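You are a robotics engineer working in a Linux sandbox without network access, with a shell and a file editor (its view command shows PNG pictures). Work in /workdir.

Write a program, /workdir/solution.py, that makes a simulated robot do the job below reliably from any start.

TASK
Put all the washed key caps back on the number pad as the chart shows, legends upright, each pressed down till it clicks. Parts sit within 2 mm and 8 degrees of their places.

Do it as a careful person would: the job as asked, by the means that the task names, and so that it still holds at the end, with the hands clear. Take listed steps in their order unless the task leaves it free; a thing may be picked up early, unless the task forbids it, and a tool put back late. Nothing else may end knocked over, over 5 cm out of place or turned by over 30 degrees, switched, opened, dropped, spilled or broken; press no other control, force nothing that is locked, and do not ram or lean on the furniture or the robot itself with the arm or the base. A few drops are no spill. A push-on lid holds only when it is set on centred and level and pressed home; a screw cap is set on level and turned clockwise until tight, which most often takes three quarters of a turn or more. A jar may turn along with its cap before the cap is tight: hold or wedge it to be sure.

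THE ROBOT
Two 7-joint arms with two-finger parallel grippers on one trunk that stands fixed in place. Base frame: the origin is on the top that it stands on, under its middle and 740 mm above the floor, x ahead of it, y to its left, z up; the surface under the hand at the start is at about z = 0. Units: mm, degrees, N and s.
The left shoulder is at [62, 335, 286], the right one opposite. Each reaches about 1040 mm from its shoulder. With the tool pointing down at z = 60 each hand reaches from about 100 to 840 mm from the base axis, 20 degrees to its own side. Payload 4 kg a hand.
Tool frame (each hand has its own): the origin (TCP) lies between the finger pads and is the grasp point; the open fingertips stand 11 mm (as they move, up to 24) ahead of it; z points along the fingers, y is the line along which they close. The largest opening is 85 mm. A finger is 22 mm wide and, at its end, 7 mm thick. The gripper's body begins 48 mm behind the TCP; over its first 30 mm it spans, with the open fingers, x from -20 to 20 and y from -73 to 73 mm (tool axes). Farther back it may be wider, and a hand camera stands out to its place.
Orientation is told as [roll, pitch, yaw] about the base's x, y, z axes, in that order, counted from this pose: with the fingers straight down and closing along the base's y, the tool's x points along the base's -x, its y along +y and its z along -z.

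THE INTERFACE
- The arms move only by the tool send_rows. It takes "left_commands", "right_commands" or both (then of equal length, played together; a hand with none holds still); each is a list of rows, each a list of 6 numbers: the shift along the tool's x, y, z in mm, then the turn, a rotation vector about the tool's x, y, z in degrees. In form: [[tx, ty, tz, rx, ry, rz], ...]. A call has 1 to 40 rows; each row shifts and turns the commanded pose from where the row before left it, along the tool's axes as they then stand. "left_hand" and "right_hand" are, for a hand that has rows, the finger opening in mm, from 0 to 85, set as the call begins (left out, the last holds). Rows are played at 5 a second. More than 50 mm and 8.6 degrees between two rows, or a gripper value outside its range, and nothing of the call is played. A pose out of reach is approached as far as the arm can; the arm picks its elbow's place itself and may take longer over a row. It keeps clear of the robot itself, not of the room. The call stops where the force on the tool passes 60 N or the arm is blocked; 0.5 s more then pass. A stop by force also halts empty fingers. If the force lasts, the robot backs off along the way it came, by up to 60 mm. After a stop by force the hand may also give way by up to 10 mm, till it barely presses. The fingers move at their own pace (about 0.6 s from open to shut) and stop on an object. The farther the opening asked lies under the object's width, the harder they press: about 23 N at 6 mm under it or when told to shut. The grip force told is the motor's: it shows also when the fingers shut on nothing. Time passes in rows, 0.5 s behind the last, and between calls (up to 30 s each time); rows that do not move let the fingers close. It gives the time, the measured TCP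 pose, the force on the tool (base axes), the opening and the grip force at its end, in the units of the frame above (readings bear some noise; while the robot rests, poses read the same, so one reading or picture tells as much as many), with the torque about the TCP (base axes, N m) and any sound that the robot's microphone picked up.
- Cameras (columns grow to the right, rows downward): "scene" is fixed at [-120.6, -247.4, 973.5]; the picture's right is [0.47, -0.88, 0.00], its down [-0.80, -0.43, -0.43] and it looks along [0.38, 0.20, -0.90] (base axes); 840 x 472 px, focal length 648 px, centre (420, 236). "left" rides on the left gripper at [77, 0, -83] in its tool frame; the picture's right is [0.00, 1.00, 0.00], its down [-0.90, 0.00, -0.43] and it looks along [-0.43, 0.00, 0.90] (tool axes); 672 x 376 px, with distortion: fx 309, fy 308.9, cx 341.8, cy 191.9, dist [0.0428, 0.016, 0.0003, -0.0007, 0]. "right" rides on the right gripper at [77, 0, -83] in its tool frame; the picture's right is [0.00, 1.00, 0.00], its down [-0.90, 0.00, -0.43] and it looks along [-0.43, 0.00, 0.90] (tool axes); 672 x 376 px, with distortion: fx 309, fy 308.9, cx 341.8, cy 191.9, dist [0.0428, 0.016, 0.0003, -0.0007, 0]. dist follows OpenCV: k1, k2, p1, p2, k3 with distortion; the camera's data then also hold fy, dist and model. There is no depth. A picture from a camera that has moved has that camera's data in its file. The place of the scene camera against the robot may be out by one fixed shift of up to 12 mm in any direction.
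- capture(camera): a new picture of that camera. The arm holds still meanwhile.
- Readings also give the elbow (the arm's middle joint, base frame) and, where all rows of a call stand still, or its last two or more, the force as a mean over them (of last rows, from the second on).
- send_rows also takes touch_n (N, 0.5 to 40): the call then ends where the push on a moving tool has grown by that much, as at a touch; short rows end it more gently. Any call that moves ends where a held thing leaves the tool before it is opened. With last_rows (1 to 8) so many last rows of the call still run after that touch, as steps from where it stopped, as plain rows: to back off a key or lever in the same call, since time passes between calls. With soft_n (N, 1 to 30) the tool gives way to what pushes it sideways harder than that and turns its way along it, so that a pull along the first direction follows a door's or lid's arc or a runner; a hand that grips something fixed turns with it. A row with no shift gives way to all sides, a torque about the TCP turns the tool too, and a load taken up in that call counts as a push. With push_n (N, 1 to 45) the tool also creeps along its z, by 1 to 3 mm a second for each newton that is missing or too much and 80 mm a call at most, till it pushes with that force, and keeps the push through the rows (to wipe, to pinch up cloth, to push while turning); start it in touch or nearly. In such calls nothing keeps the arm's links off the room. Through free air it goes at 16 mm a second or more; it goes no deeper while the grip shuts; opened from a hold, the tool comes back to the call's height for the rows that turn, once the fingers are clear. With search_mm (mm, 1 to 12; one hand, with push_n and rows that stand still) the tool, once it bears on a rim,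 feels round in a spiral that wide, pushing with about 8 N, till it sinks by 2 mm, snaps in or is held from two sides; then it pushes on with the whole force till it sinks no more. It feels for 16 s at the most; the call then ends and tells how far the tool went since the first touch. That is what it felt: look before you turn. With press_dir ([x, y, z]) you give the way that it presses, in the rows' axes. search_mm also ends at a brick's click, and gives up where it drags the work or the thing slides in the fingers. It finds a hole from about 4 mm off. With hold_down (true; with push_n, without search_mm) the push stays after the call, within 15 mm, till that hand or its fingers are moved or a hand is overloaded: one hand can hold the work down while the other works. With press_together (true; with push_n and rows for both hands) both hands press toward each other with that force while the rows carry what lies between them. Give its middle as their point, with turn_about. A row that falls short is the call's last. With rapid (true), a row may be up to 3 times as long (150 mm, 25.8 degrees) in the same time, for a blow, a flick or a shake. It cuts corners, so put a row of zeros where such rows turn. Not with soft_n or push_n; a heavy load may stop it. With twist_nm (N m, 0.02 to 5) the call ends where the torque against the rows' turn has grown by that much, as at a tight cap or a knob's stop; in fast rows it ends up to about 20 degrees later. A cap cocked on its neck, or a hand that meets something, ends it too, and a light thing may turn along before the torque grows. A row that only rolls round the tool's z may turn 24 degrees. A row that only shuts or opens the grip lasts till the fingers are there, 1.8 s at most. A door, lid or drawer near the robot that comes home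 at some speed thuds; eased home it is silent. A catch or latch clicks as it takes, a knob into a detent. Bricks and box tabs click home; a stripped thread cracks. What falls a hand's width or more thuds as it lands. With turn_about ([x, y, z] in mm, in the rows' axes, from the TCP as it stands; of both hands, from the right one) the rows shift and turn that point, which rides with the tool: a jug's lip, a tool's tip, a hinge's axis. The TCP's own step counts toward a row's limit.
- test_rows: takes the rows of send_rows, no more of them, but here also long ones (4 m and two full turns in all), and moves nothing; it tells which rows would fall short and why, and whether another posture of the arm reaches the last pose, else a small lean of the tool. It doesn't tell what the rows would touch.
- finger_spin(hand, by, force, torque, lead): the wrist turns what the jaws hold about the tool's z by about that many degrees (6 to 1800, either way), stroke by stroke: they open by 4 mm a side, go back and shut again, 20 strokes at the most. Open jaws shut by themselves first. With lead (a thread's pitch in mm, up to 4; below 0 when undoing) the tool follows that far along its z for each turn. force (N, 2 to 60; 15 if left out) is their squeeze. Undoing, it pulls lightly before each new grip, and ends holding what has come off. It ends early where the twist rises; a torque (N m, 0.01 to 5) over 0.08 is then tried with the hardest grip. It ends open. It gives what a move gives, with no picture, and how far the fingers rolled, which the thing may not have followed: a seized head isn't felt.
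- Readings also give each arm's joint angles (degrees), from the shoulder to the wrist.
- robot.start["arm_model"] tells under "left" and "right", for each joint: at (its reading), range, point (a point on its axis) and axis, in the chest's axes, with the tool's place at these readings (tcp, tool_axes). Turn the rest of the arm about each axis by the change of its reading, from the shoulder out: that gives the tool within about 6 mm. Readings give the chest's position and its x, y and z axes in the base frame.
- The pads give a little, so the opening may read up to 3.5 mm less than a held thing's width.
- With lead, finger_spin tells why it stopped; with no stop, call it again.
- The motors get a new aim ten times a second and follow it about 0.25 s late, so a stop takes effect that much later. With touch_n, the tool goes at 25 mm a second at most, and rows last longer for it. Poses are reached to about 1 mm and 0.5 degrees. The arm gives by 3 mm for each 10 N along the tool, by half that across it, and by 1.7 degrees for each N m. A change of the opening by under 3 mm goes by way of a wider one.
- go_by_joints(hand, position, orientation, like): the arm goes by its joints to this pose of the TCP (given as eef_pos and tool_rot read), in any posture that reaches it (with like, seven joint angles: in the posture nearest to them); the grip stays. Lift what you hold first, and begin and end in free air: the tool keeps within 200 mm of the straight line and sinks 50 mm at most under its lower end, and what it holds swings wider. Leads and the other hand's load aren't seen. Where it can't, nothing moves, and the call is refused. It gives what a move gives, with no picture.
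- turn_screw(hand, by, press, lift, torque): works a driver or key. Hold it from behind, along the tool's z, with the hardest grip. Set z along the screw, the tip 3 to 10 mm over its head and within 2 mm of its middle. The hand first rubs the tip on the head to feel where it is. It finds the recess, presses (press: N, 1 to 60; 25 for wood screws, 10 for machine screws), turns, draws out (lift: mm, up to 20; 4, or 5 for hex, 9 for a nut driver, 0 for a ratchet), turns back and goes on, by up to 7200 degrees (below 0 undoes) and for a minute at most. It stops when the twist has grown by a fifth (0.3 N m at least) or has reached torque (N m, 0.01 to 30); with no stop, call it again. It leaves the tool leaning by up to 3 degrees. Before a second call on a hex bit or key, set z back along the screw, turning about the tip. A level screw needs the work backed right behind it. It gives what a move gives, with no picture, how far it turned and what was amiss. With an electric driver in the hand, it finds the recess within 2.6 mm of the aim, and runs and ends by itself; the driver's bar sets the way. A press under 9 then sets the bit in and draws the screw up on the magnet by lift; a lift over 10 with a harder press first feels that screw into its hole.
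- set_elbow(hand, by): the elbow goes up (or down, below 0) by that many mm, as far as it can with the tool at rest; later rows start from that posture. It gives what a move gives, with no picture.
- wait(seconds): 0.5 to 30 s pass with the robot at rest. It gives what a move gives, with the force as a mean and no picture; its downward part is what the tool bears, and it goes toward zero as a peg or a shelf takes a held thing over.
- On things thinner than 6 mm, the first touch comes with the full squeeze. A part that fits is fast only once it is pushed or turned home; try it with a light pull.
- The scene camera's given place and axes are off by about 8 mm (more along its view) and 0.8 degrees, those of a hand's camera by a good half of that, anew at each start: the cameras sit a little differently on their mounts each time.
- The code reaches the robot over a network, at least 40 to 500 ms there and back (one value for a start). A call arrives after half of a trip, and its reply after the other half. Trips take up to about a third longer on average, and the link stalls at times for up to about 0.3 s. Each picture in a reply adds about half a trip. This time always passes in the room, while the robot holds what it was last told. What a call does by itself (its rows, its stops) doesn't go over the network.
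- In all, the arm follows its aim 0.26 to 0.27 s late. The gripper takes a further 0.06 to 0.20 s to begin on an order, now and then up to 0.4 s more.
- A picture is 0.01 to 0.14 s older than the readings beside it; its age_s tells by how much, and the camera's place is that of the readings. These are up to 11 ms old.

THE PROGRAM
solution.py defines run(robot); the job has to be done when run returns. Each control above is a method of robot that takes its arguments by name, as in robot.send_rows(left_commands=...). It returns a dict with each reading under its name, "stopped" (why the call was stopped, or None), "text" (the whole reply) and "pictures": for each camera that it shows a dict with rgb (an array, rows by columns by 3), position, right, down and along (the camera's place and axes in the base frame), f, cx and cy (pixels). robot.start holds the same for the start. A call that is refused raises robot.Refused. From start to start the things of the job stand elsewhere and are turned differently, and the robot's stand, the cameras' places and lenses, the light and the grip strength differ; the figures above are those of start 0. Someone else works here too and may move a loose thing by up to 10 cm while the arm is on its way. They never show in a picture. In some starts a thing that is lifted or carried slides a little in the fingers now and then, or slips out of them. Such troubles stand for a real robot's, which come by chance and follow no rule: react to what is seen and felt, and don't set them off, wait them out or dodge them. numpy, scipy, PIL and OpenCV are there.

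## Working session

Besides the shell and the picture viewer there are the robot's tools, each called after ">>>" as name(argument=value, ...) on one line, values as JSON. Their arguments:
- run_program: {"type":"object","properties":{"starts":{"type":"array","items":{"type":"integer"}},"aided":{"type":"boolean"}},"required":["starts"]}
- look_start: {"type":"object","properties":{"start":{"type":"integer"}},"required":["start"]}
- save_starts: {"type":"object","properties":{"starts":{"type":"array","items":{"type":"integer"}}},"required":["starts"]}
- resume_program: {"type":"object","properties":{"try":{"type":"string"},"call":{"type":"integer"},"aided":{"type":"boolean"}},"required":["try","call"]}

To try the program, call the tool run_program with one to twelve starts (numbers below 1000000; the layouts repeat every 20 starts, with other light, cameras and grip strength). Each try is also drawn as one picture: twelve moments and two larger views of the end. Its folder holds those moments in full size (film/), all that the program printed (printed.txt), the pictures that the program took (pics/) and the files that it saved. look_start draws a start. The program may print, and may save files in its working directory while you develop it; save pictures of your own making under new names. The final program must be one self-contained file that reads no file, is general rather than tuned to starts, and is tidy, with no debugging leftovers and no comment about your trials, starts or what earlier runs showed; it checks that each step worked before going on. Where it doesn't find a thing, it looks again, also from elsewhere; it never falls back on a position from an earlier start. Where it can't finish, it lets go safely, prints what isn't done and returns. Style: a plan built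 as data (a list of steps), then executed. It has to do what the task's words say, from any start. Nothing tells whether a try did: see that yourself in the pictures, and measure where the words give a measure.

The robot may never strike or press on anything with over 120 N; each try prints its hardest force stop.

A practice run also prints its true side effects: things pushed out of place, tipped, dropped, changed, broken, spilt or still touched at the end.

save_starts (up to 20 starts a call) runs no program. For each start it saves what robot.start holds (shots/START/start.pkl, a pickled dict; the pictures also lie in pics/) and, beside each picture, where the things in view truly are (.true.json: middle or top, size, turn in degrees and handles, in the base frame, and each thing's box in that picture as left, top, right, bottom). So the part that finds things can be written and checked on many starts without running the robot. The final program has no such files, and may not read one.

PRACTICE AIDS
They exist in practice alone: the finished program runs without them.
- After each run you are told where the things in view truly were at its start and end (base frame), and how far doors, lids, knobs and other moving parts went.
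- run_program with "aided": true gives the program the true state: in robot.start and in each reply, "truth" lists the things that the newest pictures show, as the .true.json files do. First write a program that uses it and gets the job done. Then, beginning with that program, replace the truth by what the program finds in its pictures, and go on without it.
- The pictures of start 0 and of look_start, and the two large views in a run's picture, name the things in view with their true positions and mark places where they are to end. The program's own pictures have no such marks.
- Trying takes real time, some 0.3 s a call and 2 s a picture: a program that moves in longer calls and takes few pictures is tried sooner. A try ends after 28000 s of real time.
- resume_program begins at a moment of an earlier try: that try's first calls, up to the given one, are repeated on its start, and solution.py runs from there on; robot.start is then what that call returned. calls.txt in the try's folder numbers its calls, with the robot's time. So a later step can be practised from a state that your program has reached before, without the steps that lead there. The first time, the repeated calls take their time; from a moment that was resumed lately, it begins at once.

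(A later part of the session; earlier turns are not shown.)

```bash
cd /workdir; grep -h -B12 "met something" runs/023_start117/log.txt runs/022_start79/log.txt | cut -c1-200; grep -h -B7 "sits badly" runs/023*/log.txt | cut -c1-200; grep -h REFUSED runs/02[1-3]*/log.txt | cut -d']' -f2 | sort | uniq -c; grep -c Traceback runs/023*/log.txt | xargs
```

```text
[1398]   #645 go_b l   t=1793.4 1.3s [ 417.  -156.9  145.1] [ -0.1   0.1 134.8] F [ 0.7 -0.2  0.3] gap 85.2   dj 0 
[1400]  identify 4 None square [ 395.1 -139.3    8.8] tilt 96.8 m 0.00 sh 0.65 st 0.50 sc 15.1 2.1s
[1405]  grip left SLANT lean 16 hold [-22.4   0.   -1.3] open 25.0 hover 50 cost 8.0 neighbours [] 3.3s
[1405] STEP pick #646 (array([ 395., -139.,    9.]), None)
[1407]   #647 send l 3 hand=25 t=1800.2 2.0s [ 417.4 -156.8  145. ] [ -0.1   0.  134.8] F [ 1.1  0.  -0.4] gap 24.8   
[1408]   #648 go_b l   t=1802.8 1.0s [ 396.8 -139.9  131.5] [ -0.3  15.6 152.8] F [ 0.2  0.4 -0.5] gap 24.8   dj 1 
[1408]   #649 go_b l   t=1804.2 0.5s [ 396.  -139.9   81.5] [ -0.3  15.6 153.3] F [ 0.2  0.6 -0.2] gap 24.8   dj 0 
[1409]   seen None square [ 395.2 -139.2    8.8] tilt 96.8 m 0.00 sh 0.79 st 0.40 sc 18.0
[1409]  again [ 0.   0.1 -0.   0.  -0.1 -0.3]
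[1410]   keys send_rows ['stopped', 'text', 'clock', "left joints allow a turn about the tool's z of", 'chest position', 'chest axes', 'stopped in row 14 (left hand)', 'pictures']
[1410]   #651 send l 16 ch_n=3 t=1808.1 1.4s [ 396.8 -139.6   39. ] [ -0.3  15.7 152.8] F [0.  1.1 0.3] gap 24.8 TOUCH  
[1410]  lower 7.24 miss [0.43 0.25]
[1410] PRINT Trouble in the step pick: the fingers met something on their way down.
--
[670]   #254 go_b l   t=756.6 3.3s [ 402.4 -140.8  115.2] [  0.  -15.   29.9] F [-0.2 -0.9 -0.2] gap 84.8   dj 2 
[671]   #255 go_b l   t=757.9 0.9s [ 401.9 -140.7   65.6] [  0.1 -15.   30. ] F [0.2 0.8 0.5] gap 84.8   dj 1 
[673]  identify 2 * square [ 401.3 -142.5    9. ] tilt 0.0 m 0.92 sh 0.76 st 0.00 sc 27.2 1.1s
[673]  grip left straight lean 0 hold [ 0.   0.  28.7] open 25.0 hover 50 cost -7.2 neighbours [] 0.3s
[673] STEP pick #256 (array([ 401., -142.,    9.]), '*')
[675]   #257 send l 3 hand=25 t=761.6 1.5s [ 402.1 -140.6   66. ] [  0. -15.  30.] F [0.5 0.  0.3] gap 25.4   
[677]   #258 go_b l   t=765.6 2.1s [ 401.2 -142.3   87.8] [  0.1  -0.2 -11. ] F [-0.2 -0.5  0.3] gap 25.4   dj 2 
[678]   seen * square [ 401.  -142.6    9. ] tilt 0.0 m 0.96 sh 0.80 st 0.00 sc 26.4
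[678]  again [-0.2 -0.1 -0.   0.  -0.  -0.5]
[680]   keys send_rows ['stopped', 'text', 'clock', "left joints allow a turn about the tool's z of", 'chest position', 'chest axes', 'stopped in row 16 (left hand)', 'pictures']
[680]   #260 send l 16 ch_n=3 t=770.2 2.4s [ 401.4 -143.2   43. ] [  0.1  -0.2 -11.5] F [0.  0.2 1.5] gap 25.4 TOUCH  
[680]  lower 4.8 miss [ 0.38 -0.63]
[680] PRINT Trouble in the step pick: the fingers met something on their way down.
--
[1169]   #537 go_b r   t=1531.0 3.1s [ 360.  -330.2  110.4] [  -0.1  -14.9 -150. ] F [ 0.4 -0.7  0.6] gap 84.9   dj 1 
[1170]   #538 go_b r   t=1532.4 0.5s [ 397.5 -275.4   63.2] [   0.   -15.  -149.9] F [-0.2  0.1 -0.9] gap 84.9   dj 1 
[1171]  identify 3 5 square [ 389.4 -279.5    8.8] tilt 96.8 m 0.90 sh 0.67 st 0.59 sc 16.2 1.7s
[1174]  grip right SLANT lean 1 hold [ 0.  24.   4.8] open 25.0 hover 50 cost 7.0 neighbours [] 2.4s
[1174] STEP pick #539 (array([ 389., -279.,    9.]), '5')
[1176]   #540 send r 3 hand=25 t=1537.8 1.9s [ 397.6 -275.5   62.9] [  -0.1  -14.9 -149.9] F [ 0.2  0.4 -0.5] gap 25.1   
[1177]   #541 go_b r   t=1539.7 1.0s [ 397.2 -277.2   83. ] [  -0.1    0.7 -162.4] F [0.4 0.6 1. ] gap 25.1   dj 1 
[1178]   seen None square [ 390.3 -279.2    8.8] tilt 96.8 m 0.00 sh 0.75 st 0.40 sc 17.3
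[1178]  again [0.9 0.3 0.  0.1 0.  1. ]
[1179]   keys send_rows ['stopped', 'text', 'clock', "right joints allow a turn about the tool's z of", 'chest position', 'chest axes', 'stopped in row 11 (right hand)', 'pictures']
[1179]   #543 send r 14 ch_n=3 t=1543.1 1.3s [ 397.5 -277.4   41.8] [  -0.1    0.6 -161.5] F [-1.  -0.5  0.7] gap 25.1 TOUCH  
[1179]  lower 9.16 miss [-0.07 -0.53]
[1179] PRINT Trouble in the step pick: the fingers met something on their way down.
[1143]   #525 send l 3 hand=0 t=1372.3 0.8s [ 247.9 -281.5   36.5] [ 0.  -0.2 71.8] F [-0.8  0.9  0.5] gap 16.5   
[1143]   #526 send l 2  t=1373.3 0.7s [ 247.8 -280.4   86.7] [ 0.  -0.2 71.8] F [-0.5 -0.5 -1.2] gap 16.5   
[1143] STEP insert #526 (array([ 247., -282.,    9.]), '3')
[1146]   #527 go_b l   t=1378.7 3.1s [281.4 -21.2  74.9] [  0.1   0.  179.3] F [-0.6 -0.3 -0.2] gap 16.5   dj 2 
[1149]   seen 3 square [283.2 -21.4  47.4] tilt 1.7 m 0.95 sh 0.89 st 0.25 sc 21.8
[1149]  inhand [1.4 0.1 0.  0.  1.6 0.1] held [ 1.8  0.1 27.1] 0.5s
[1149]  track True [ 0.7  0.2  0.1 -0.  -0.  -0. ] 15/15 [] 0.3s
[1149] PRINT Trouble in the step insert: the cap sits badly in the fingers.
--
[866] STEP find_pad #317
[868]   #318 go_b r   t=881.3 1.8s [311.3  -9.5 101.1] [   0.     0.1 -180. ] F [ 0.4  0.3 -0.3] gap 15.9   dj 0 
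[872]  spot 70 0.29 [301.   -9.3  15.4  -0.   -0.  -90. ] 2.1s
[872]  track True [ 0.2  0.2  0.  -0.   0.   0.1] 12/12 [] 0.1s
[874]   #320 go_b r   t=884.8 1.9s [340.   19.7  76.9] [   0.1    0.  -179.5] F [ 0.2 -0.6  0.3] gap 14.6   dj 0 
[875]   seen None square [338.9  20.   47.7] tilt 34.5 m 0.36 sh 0.56 st 0.07 sc 6.0
[875]  inhand [-0.2 -0.4  0.   0.1 33.2 -0.2] held [-1.1 -0.4 28.8] 0.5s
[875] PRINT Trouble in the step insert: the cap sits badly in the fingers.
      7    REFUSED go_by_joints it found no way there; nothing moved
runs/023_start100/log.txt:0 runs/023_start102/log.txt:0 runs/023_start104/log.txt:0 runs/023_start105/log.txt:0 runs/023_start106/log.txt:0 runs/023_start107/log.txt:0 runs/023_start108/log.txt:0 runs/023_start109/log.txt:0 runs/023_start112/log.txt:0 runs/023_start115/log.txt:0 runs/023_start117/log.txt:0 runs/023_start118/log.txt:0
```

```bash
cd /workdir && ls && wc -l parts/* solution.py && cat build.sh
```

```text
__pycache__
build.sh
cal0.py
calx.pkl
core.py
devlib.py
e1.py
e10.py
e2.py
e3.py
e4.py
e5.py
e6.py
e7.py
e8.py
e9.py
embed.py
ev.sh
fits.pkl
ld.py
mains
mc.py
mc2.py
mktemplates.py
mont.py
parts
parts_old
pics
runs
shots
solution.py
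st.py
start0
sub.py
t1.py
t10.py
t11.py
t12.py
t13.py
t14.py
t15.py
t16.py
t17.py
t18.py
t19.py
t2.py
t20.py
t21.py
t22.py
t23.py
t24.py
t25.py
t26.py
t27.py
t28.py
t29.py
t3.py
t3.txt
t30.py
t31.py
t32.py
t33.py
t34.py
t35.py
t36.py
t4.py
t5.py
t6.py
t7.py
t8.py
t9.py
templates.pkl
v
vers
    20 parts/00_head.py
    21 parts/05_keys.py
   124 parts/10_geom.py
   166 parts/20_view.py
   370 parts/40_cap.py
   109 parts/50_table.py
   200 parts/55_pad.py
   242 parts/60_arm.py
   183 parts/70_room.py
   151 parts/75_grip.py
   532 parts/80_job.py
    44 parts/95_data.py
  2237 solution.py
  4399 total
#!/bin/bash
# usage: build.sh [final]
cd /workdir; cat parts/*.py mains/dev.py > core.py
if [ "$1" = final ]; then cat parts/*.py > solution.py; else cat core.py $1 > solution.py; fi; python3 -m py_compile solution.py && python3 -c "import core"; python3 -m pyflakes core.py 2>/dev/null
true
```

```bash
cd /workdir && cat parts/00_head.py parts/05_keys.py parts/10_geom.py parts/20_view.py parts/60_arm.py
```

```text
"""Put the washed key caps back on the number pad.

Units are mm, degrees and N. Poses are 4 x 4 matrices, in the base frame unless
their name says otherwise. A cap's frame has its origin in the middle of its
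bounding box, x to the right of the legend, y up the legend and z out of its top.
"""
import base64
import copy
import heapq
import itertools
import zlib
from collections import deque
from dataclasses import dataclass, field, replace
from functools import cache, cached_property

import cv2
import numpy as np
from scipy.optimize import least_squares
from scipy.spatial.transform import Rotation


# ---------------------------------------------------------------- the chart

@dataclass(frozen=True)
class Key:
    column: float
    row: float          # counted from the back, where the green lamp is
    colour: str = "cream"
    shape: str = "square"


PITCH = 19.05
KEYS = {
    "Num Lock": Key(0, 0, "grey"), "/": Key(1, 0, "grey"),
    "*": Key(2, 0, "grey"), "Back": Key(3, 0, "grey"),
    "7": Key(0, 1), "8": Key(1, 1), "9": Key(2, 1), "-": Key(3, 1, "grey"),
    "4": Key(0, 2), "5": Key(1, 2), "6": Key(2, 2), "+": Key(3, 2, "grey"),
    "1": Key(0, 3), "2": Key(1, 3), "3": Key(2, 3), "Enter": Key(3, 3.5, "blue", "tall"),
    "0": Key(0.5, 4, shape="wide"), "Del": Key(2, 4),
}


# ---------------------------------------------------------------- geometry

X, Y, Z = np.eye(3)
TOOL_DOWN = np.diag([-1.0, 1.0, -1.0])


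class Trouble(Exception):
    """A step did not work out; the caller may look again and retry."""


def unit(v):
    return v / np.maximum(np.linalg.norm(v, axis=-1, keepdims=True), 1e-9)


def turn(axis, degrees):
    """Rotation matrices about one axis, for one angle or an array of them."""
    return Rotation.from_rotvec(np.multiply.outer(degrees, axis), degrees=True).as_matrix()


def pose(rotation=np.eye(3), position=(0, 0, 0)):
    rotation, position = np.asarray(rotation), np.asarray(position)
    out = np.zeros(np.broadcast_shapes(rotation.shape[:-2], position.shape[:-1]) + (4, 4))
    out[..., :3, :3], out[..., :3, 3], out[..., 3, 3] = rotation, position, 1
    return out


def twist(six):
    """The pose made by a shift and a rotation vector."""
    six = np.asarray(six, float)
    return pose(Rotation.from_rotvec(six[..., 3:], degrees=True).as_matrix(), six[..., :3])


def untwist(T):
    spin = Rotation.from_matrix(T[..., :3, :3]).as_rotvec(degrees=True)
    return np.concatenate([T[..., :3, 3], spin], -1)


def inverse(T):
    return np.linalg.inv(T)


def apply(T, points):
    return points @ np.swapaxes(T[..., :3, :3], -1, -2) + T[..., None, :3, 3]


def shifted(T, by):
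    return pose(position=by) @ T


def angle_between(a, b):
    return np.degrees(np.arccos(np.clip(np.sum(unit(a) * unit(b), -1), -1, 1)))


def tilt_of(T):
    return angle_between(T[..., :3, 2], Z)


def yaw_of(T):
    return np.degrees(np.arctan2(T[1, 0], T[0, 0]))


def turn_between(a, b):
    return np.linalg.norm(untwist(inverse(a) @ b)[..., 3:], axis=-1)


def grid(*axes):
    """Every combination of the given values, one a row."""
    return np.stack(np.meshgrid(*axes, indexing="ij"), -1).reshape(-1, len(axes)).astype(float)


def tool_down(position, yaw):
    return pose(turn(Z, yaw) @ TOOL_DOWN, position)


def lean_of(tools):
    return 180 - tilt_of(tools)


def turned_towards(T, direction, goal, pivot, most=180):
    """The pose turned about the pivot, so that the direction comes nearer to the goal by so many degrees."""
    spin = turn(unit(np.cross(direction, goal)), min(angle_between(direction, goal), most))
    return pose(spin, pivot - spin @ pivot) @ T


@dataclass
class Box:
    pose: np.ndarray
    half: np.ndarray

    def local(self, points):
        return (points - self.pose[:3, 3]) @ self.pose[:3, :3]

    def distance(self, points):
        beyond = np.abs(self.local(points)) - self.half
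        return np.linalg.norm(np.maximum(beyond, 0), axis=-1) + np.minimum(beyond.max(-1), 0)

    def aside(self, points):
        """The distance seen from above, for a level box."""
        return (np.abs(self.local(points)) - self.half)[..., :2].max(-1)

    def corners(self):
        return apply(self.pose, grid((-1, 1), (-1, 1), (-1, 1)) * self.half)


def box(frame, low, high):
    low, high = np.array(low, float), np.array(high, float)
    return Box(frame @ pose(position=(low + high) / 2), (high - low) / 2)


@dataclass
class Post:
    """An upright cylinder that stands on the table."""
    centre: np.ndarray
    radius: float
    top: float

    def distance(self, points):
        aside = np.linalg.norm(points[..., :2] - self.centre, axis=-1) - self.radius
        return np.maximum(aside, points[..., 2] - self.top)

    def corners(self):
        ring = turn(Z, np.arange(0, 360, 30)) @ (self.radius * X) + [*self.centre, 0]
        return np.vstack([ring, ring + self.top * Z])


# ---------------------------------------------------------------- pictures

DIRECTIONS = 12
CAMERA_ERRORS = range(-21, 22, 7)   # how far along its axis a hand's camera may be from its given place


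class View:
    """A picture and the camera that took it."""

    def __init__(self, picture, correction=np.eye(4), glow=0.0):
        self.rgb = picture["rgb"].astype(np.float32)
        self.gray = self.rgb.mean(2)
        axes = np.column_stack([picture["right"], picture["down"], picture["along"]])
        self.given = pose(Rotation.from_matrix(axes).as_matrix(), picture["position"])
        self.pose = self.given @ correction
        self.focal = np.array([picture["f"], picture.get("fy", picture["f"])])
        self.centre = np.array([picture["cx"], picture["cy"]])
        self.lens = picture.get("dist", np.zeros(5))
        self.glow = glow        # by how many pixels light things spread over dark ones
        self.covered = np.zeros(self.gray.shape, np.uint8)

    @property
    def eye(self):
        return self.pose[:3, 3]

    def project(self, points):
        q = (points - self.eye) @ self.pose[:3, :3]
        depth = np.maximum(q[..., 2], 1.0)
        x, y = np.clip(q[..., 0] / depth, -3, 3), np.clip(q[..., 1] / depth, -3, 3)
        k1, k2, p1, p2, k3 = self.lens
        r2 = x * x + y * y
        gain = 1 + r2 * (k1 + r2 * (k2 + r2 * k3))
        u = x * gain + 2 * p1 * x * y + p2 * (r2 + 2 * x * x)
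        v = y * gain + 2 * p2 * x * y + p1 * (r2 + 2 * y * y)
        return np.stack([u, v], -1) * self.focal + self.centre

    def scale(self, points):
        """Pixels for each mm, at the points."""
        return self.focal[0] / np.maximum((points - self.eye) @ self.pose[:3, 2], 1.0)

    def outline(self, corners):
        return cv2.convexHull(np.int32(np.rint(self.project(corners))))

    def behind(self, things):
        """The view with all that is covered which convex things hide; each is given by its corners."""
        view = copy.copy(self)
        view.covered = self.covered.copy()
        for corners in things:
            if ((corners - self.eye) @ self.pose[:3, 2]).min() > 15:
                cv2.fillConvexPoly(view.covered, self.outline(corners), 1)
        return view

    def advanced(self, by):
        """The view with its camera so much farther along its axis."""
        view = copy.copy(self)
        view.pose = self.pose @ pose(position=by * Z)
        return view

    def uncovered(self):
        view = copy.copy(self)
        view.covered = np.zeros_like(self.covered)
        return view

    def clear(self, pixels):
        """Whether the pixels lie well inside the picture and are not covered."""
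        last = np.subtract(self.gray.shape[::-1], 1)
        index = np.clip(np.rint(pixels), 0, last).astype(int)
        return np.all((index > 2) & (index < last - 2), -1) & (self.covered[index[..., 1], index[..., 0]] == 0)

    def overlooks(self, points):
        """Whether the points show in the picture, and from well above."""
        sight = self.eye - points
        return self.clear(self.project(points)) & (np.linalg.norm(sight[..., :2], axis=-1) < 1.3 * sight[..., 2])

    def sample(self, points, image=None):
        """The picture's values at a two-dimensional array of points in the room."""
        return pixel_values(self.gray if image is None else image, self.project(points))

    @cached_property
    def slopes(self):
        """The products xx, xy and yy of the picture's slopes, relative to its brightness."""
        tones = cv2.GaussianBlur(np.log(self.rgb + 25), None, 0.8)
        dx, dy = (cv2.Sobel(tones, cv2.CV_32F, k, 1 - k) / 8 for k in (1, 0))
        return [cv2.GaussianBlur(part.mean(2), None, 0.5) for part in (dx * dx, dx * dy, dy * dy)]

    @cached_property
    def edges(self):
        """For each direction and pixel, how clearly an edge with that normal passes, from 0 to 255."""
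        xx, xy, yy = self.slopes
        angles = np.linspace(0, 2 * np.pi, DIRECTIONS, endpoint=False, dtype=np.float32)[:, None, None]
        energy = xx + yy + 1e-12
        aligned = np.maximum(((xx - yy) * np.cos(angles) + 2 * xy * np.sin(angles)) / energy, 0) ** 2
        return (255 * aligned * energy / (energy + 0.018 ** 2)).astype(np.uint8)


def pixel_values(image, pixels):
    return cv2.remap(image, pixels.astype(np.float32), None, cv2.INTER_CUBIC,
                     borderMode=cv2.BORDER_REPLICATE)


def edge_profiles(view, image, points, outward, along, reach):
    """How the picture changes across model edges, every quarter of a pixel.

    Gives the edges' pixels, their normals in the picture, the offsets along these
    and the fall of the picture's value at each offset.
    """
    pixels = view.project(points)
    tangent = unit(view.project(points + 0.1 * along) - pixels)
    normal = tangent[:, ::-1] * [-1, 1]
    side = np.sum((view.project(points + 0.1 * outward) - pixels) * normal, 1)
    normal *= np.where(side < 0, -1, 1)[:, None]
    steps = np.arange(-reach - 0.75, reach + 0.76, 0.25)
    line = pixels[:, None] + steps[:, None] * normal[:, None]
    values = np.mean([pixel_values(image, line + k * tangent[:, None]) for k in (-1, 0, 1)], 0)
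    return pixels, normal, steps[3:-3], values[:, :-6] - values[:, 6:]


def peak_offsets(steps, strength):
    """Where each row peaks, to a fraction of a step, and how high; 0 for a peak at its end."""
    best = strength.argmax(1)
    index, rows = np.clip(best, 1, len(steps) - 2), np.arange(len(strength))
    a, b, c = (strength[rows, index + k] for k in (-1, 0, 1))
    fraction = np.clip(0.5 * (a - c) / np.minimum(a - 2 * b + c, -1e-6), -1, 1)
    return steps[index] + fraction * (steps[1] - steps[0]), b * (best == index)


@dataclass
class Marks:
    """Points of a thing, and for each a line in a picture on which it was seen to lie."""
    view: View
    local: np.ndarray
    pixels: np.ndarray
    normals: np.ndarray
    weights: np.ndarray

    def misses(self, placed):
        return np.sum((self.view.project(apply(placed, self.local)) - self.pixels) * self.normals, -1)


def align(measure, placed, prior, reaches):
    """Fits a pose to the marks that measure(pose, reach) finds within each reach in turn.

    prior(poses) gives further errors, each in units of its spread.
    """
    probes = twist(np.vstack([np.zeros(6), 0.01 * np.eye(6)]))
    for reach in reaches:
        found = measure(placed, reach)
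        weights = np.concatenate([marks.weights for marks in found])
        for _ in range(3):
            errors = np.hstack([marks.misses(placed @ probes) for marks in found] + [prior(placed @ probes)])
            miss, slope = errors[0], (errors[1:] - errors[0]) / 0.01
            trust = np.ones(len(miss))
            trust[:len(weights)] = 2 * weights / (1 + (miss[:len(weights)] / (0.3 + reach / 2)) ** 2)
            step = np.linalg.solve(slope * trust @ slope.T + 0.02 * np.eye(6), slope * trust @ miss)
            placed = placed @ twist(-step)
    return placed


def near_pose(expected, spread, axes=np.eye(3)):
    """A prior that holds a pose near the expected one, with spreads along and about the given axes."""
    def prior(placed):
        change = pose(placed[..., :3, :3] @ expected[:3, :3].T, placed[..., :3, 3] - expected[:3, 3])
        return untwist(change) @ np.kron(np.eye(2), axes) / spread
    return prior


# ---------------------------------------------------------------- the arms

class Kinematics:
    """An arm's joint angles for a tool pose, with the elbow as high as it goes."""

    def __init__(self, model, chest):
        points, axes = np.array(model["point"]), np.array(model["axis"])
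        tool = pose(np.array(model["tool_axes"]).T, model["tcp"])
        for i, reading in enumerate(model["at"]):
            back = turn(unit(axes[i]), -reading)
            back = pose(back, points[i] - back @ points[i])
            points[i + 1:], axes[i + 1:] = apply(back, points[i + 1:]), axes[i + 1:] @ back[:3, :3].T
            tool = back @ tool
        self.signs = np.sign(axes.sum(1))
        self.shoulder = np.array([*points[0, :2], points[1, 2]]) + chest
        self.outward = np.sign(self.shoulder[1])
        self.upper, self.fore, self.hand = np.diff([*points[[1, 3, 5], 2], tool[2, 3]])
        self.tool_at_zero = tool[:3, :3]

    def solve(self, tools):
        """Joint angles, and the margin in degrees to an awkward posture."""
        wrist = tools[:, :3, 3] - self.hand * tools[:, :3, 2]
        line = wrist - self.shoulder
        span = np.linalg.norm(line, axis=1)
        a, b = self.upper, self.fore
        cos_bend = (span ** 2 - a * a - b * b) / (2 * a * b)
        bend = np.degrees(np.arccos(np.clip(cos_bend, -1, 1)))
        lead = np.degrees(np.arccos(np.clip((span ** 2 + a * a - b * b) / (2 * a * span), -1, 1)))
        heading = np.degrees(np.arctan2(line[:, 1], line[:, 0]))
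        lean = angle_between(line, Z) - lead
        forearm = turn(Z, heading) @ turn(Y, lean + bend)
        rest = forearm.transpose(0, 2, 1) @ tools[:, :3, :3] @ self.tool_at_zero.T
        roll = np.degrees(np.arctan2(rest[:, 1, 2], rest[:, 0, 2]))
        nod = angle_between(rest[:, :, 2], Z)
        spin = np.degrees(np.arctan2(rest[:, 2, 1], -rest[:, 2, 0]))
        joints = np.column_stack([heading, lean, 0 * lean, bend, roll, nod, spin]) * self.signs
        margin = np.min([143.5 - bend, bend - 15, lean, nod - 6, 112 - nod, 125 - np.abs(roll),
                         168 - np.abs(spin), 130 - np.abs(heading - 20 * self.outward)], 0)
        return joints, margin

    def place(self, joints):
        """Tool poses, elbows and wrists for rows of joint angles."""
        turns = [turn(axis, angles) for axis, angles in zip((Z, Y, Z, Y, Z, Y, Z), (joints * self.signs).T)]
        frames = list(itertools.accumulate(turns, np.matmul))
        elbow = self.shoulder + self.upper * frames[1][:, :, 2]
        wrist = elbow + self.fore * frames[3][:, :, 2]
        return pose(frames[6] @ self.tool_at_zero, wrist + self.hand * frames[6][:, :, 2]), elbow, wrist


def tip_ahead(gap):
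    """How far the fingertips stand ahead of the TCP."""
    return np.interp(gap, (0, 16, 30, 50, 85), (24.0, 24.2, 23.6, 21.1, 11.0))


def finger_points(gap):
    """Points on the last 30 mm of both fingers, in the tool's frame."""
    ends = grid(np.linspace(-11, 11, 7), (0, 3.5, 7), (0,))
    sides = grid((-11, -4, 4, 11), (0, 7), (-5, -10, -16, -23, -30))
    backs = grid((-8, 0, 8), (13,), (-8, -16, -26))
    one = np.vstack([ends, sides, backs]) + [0, gap / 2, tip_ahead(gap)]
    return np.vstack([one, one * [1, -1, 1]])


def finger_pads(gap):
    """The corners of both finger pads, and of the strips that they dent, in the tool's frame."""
    one = grid((-11, 11), (gap / 2 - 0.6, gap / 2 + 8), (0, tip_ahead(gap)))
    return np.array([one, one * [1, -1, 1]])


def finger_hulls(gap):
    """The corners of two hulls that hold the fingers, in the tool's frame."""
    half = gap / 2
    one = np.vstack([grid((-12, 12), (half - 0.5, half + 9), (tip_ahead(gap) + 1,)),
                     grid((-20, 20), (max(half - 12, 0), half + 38), (-32,))])
    return np.array([one, one * [1, -1, 1]])


def hand_balls(gap):
    """Balls (x, y, z, radius) that hold the knuckles, the camera and the wrist, in the tool's frame."""
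    half = gap / 2
    knuckles = [(0, half + 10, -22, 17), (0, half + 20, -32, 17), (0, min(half + 32, 58), -50, 19),
                (0, min(half + 42, 58), -70, 19), (0, 20, -75, 24)]
    body = [(0, 0, -125, 46), (-42, 0, -105, 24), (82, 0, -103, 24), (55, 0, -120, 14),
            (55, 22, -165, 32), (55, -22, -165, 32), (0, 0, -180, 48), (0, 0, -240, 50), (0, 0, -310, 58)]
    return np.vstack([knuckles, np.multiply(knuckles, [1, -1, 1, 1]), body]).astype(float)


def between(a, b, step=40.0):
    """Tool poses on the straight way from a (left out) to b, one for each row of a move."""
    way = untwist(inverse(a) @ b)
    count = int(max(np.linalg.norm(way[:3]) / step, np.linalg.norm(way[3:]) / 7.5)) + 1
    return a @ twist(np.linspace(0, way, count + 1)[1:])


class Arm:
    """One arm with its gripper and camera."""

    def __init__(self, robot, side):
        self.robot, self.side, self.reading = robot, side, robot.start
        self.kinematics = Kinematics(robot.start["arm_model"][side], robot.start["chest position"])
        self.outward = self.kinematics.outward
        self.level = 0.0                # how much too high the tool's place reads
        self.correction, self.glow = np.eye(4), 0.0
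        self.calibrated, self.tries = False, 0
        self.aim, self.opening = self.tool, round(self.gap)
        self.load = None                # the held cap, in the tool's frame
        self.up = Z                     # the direction in which the hand rises and, reversed, sinks
        self.trail = deque(maxlen=16)   # the poses from which it last swung
        self.mounts = [untwist(inverse(self.tool) @ View(robot.start["pictures"][side]).given)]
        self.note_spine()

    def read(self, name):
        return np.array(self.reading[f"{self.side}_{name}"], float)

    @property
    def tool(self):
        spin = Rotation.from_euler("xyz", self.read("tool_rot"), degrees=True).as_matrix()
        return pose(spin @ TOOL_DOWN, self.read("eef_pos") - self.level * Z)

    @property
    def mount(self):
        """The camera's pose in the tool's frame."""
        return twist(np.median(self.mounts, 0)) @ self.correction

    @property
    def gap(self):
        return float(self.read("finger_gap"))

    @property
    def joints(self):
        return self.read("joint angles")

    @property
    def holding(self):
        return self.opening == 0 and self.gap > 2.5

    @property
    def clicked(self):
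        return any(sound in str(self.reading.get("heard")) for sound in ("click", "snap"))

    @property
    def tip_height(self):
        return self.tool[2, 3] - tip_ahead(self.gap)

    def joint_ways(self, tools):
        """How far each joint has to turn for each of the poses."""
        return np.abs(self.kinematics.solve(tools)[0] - self.joints)

    def note_spine(self):
        """Notes points along the links and the hand, where the arm waits while the other works."""
        wrist = self.aim[:3, 3] - self.kinematics.hand * self.aim[:3, 2]
        joints = [self.kinematics.shoulder, self.read("elbow"), wrist, self.aim[:3, 3]]
        self.spine = np.vstack([np.linspace(a, b, 6) for a, b in itertools.pairwise(joints)])

    def set_level(self, error):
        self.level += error
        self.aim = shifted(self.aim, -error * Z)

    def look(self):
        """A picture from the hand's camera, with the fingers and what they hold covered."""
        picture = self.robot.capture(camera=self.side)["pictures"][self.side]
        position = np.subtract(picture["position"], self.level * Z)
        view = View({**picture, "position": position}, self.correction, self.glow)
        self.mounts.append(untwist(inverse(self.tool) @ view.given))
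        held = [self.load.moved(self.tool).corners(1.2)] if self.load else []
        return view.behind([*apply(self.tool, finger_hulls(self.gap)), *held])

    def follow(self, tools, opening=None, **options):
        """Sends the tool through the poses; tells whether it got to the last one."""
        if opening is not None:
            self.opening = options[f"{self.side}_hand"] = float(opening)
        for first in range(0, len(tools), 40):
            part = np.array(tools[first:first + 40])
            rows = untwist(inverse(np.concatenate([[self.aim], part[:-1]])) @ part)
            self.reading = self.robot.send_rows(**{f"{self.side}_commands": rows.tolist()}, **options)
            if self.reading["stopped"] or "out of reach" in self.reading["text"]:
                self.aim = self.tool
                return False
            self.aim = part[-1]
        return True

    def move(self, *tools, **options):
        """Goes straight to each of the poses in turn."""
        way = [between(a, b) for a, b in itertools.pairwise([self.aim, *tools])]
        if not self.follow(np.concatenate(way), **options):
            raise Trouble(f"the {self.side} arm stopped on its way ({self.reading['stopped']})")

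    def over(self, tool):
        """How far the hand is above the pose."""
        return (self.tool[:3, 3] - tool[:3, 3]) @ self.up

    def rise(self, by, **options):
        self.move(shifted(self.aim, by * self.up), **options)

    def grip(self, opening):
        self.follow([self.aim] * 3, opening)

    def feel(self, way, force):
        """Follows the poses till the push has grown by the force; tells whether it touched something."""
        touched = not self.follow(way, touch_n=force)
        if touched:
            self.aim = shifted(way[-1], self.over(way[-1]) * self.up)
        return touched

    def sink(self, by, force, step):
        """Feels its way down by so much, in rows of that step."""
        return self.feel(between(self.aim, shifted(self.aim, -by * self.up), step), force)

    def lower(self, tool, last, step, force=3):
        """Feels its way straight down to the pose, slowly for the last mm; gives how far over it the tool stopped."""
        top, near = (shifted(tool, height * self.up) for height in ((self.aim - tool)[:3, 3] @ self.up, last))
        touched = self.feel([*between(self.aim, top), *between(top, near, 5), *between(near, tool, step)], force)
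        if not touched and self.over(tool) > 0.6:
            self.sink(self.over(tool) - 0.2, force, step)
        return self.over(tool)

    def raise_elbow(self):
        """Takes the posture that the plans assume, if the arm has left it."""
        if abs(self.joints[2]) > 25:
            self.reading = self.robot.set_elbow(hand=self.side, by=400)

    def swing(self, tool, halvings=3):
        """Goes by the joints to the pose, in the posture that the plans assume. A refused way is taken in parts."""
        self.trail.append(self.aim)
        self.up = Z
        joints = self.kinematics.solve(tool[None])[0][0]
        angles = Rotation.from_matrix(tool[:3, :3] @ TOOL_DOWN).as_euler("xyz", degrees=True)
        try:
            self.reading = self.robot.go_by_joints(hand=self.side, position=(tool[:3, 3] + self.level * Z).tolist(),
                                                   orientation=angles.tolist(), like=joints.tolist())
        except self.robot.Refused:
            if halvings:
                self.swing(self.kinematics.place((self.joints + joints)[None] / 2)[0][0], halvings - 1)
                self.swing(tool, halvings - 1)
            else:
                self.move(tool)
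            return
        self.aim = self.tool if self.reading["stopped"] else tool
        if self.reading["stopped"]:
            raise Trouble(f"the {self.side} arm stopped on its way ({self.reading['stopped']})")
```

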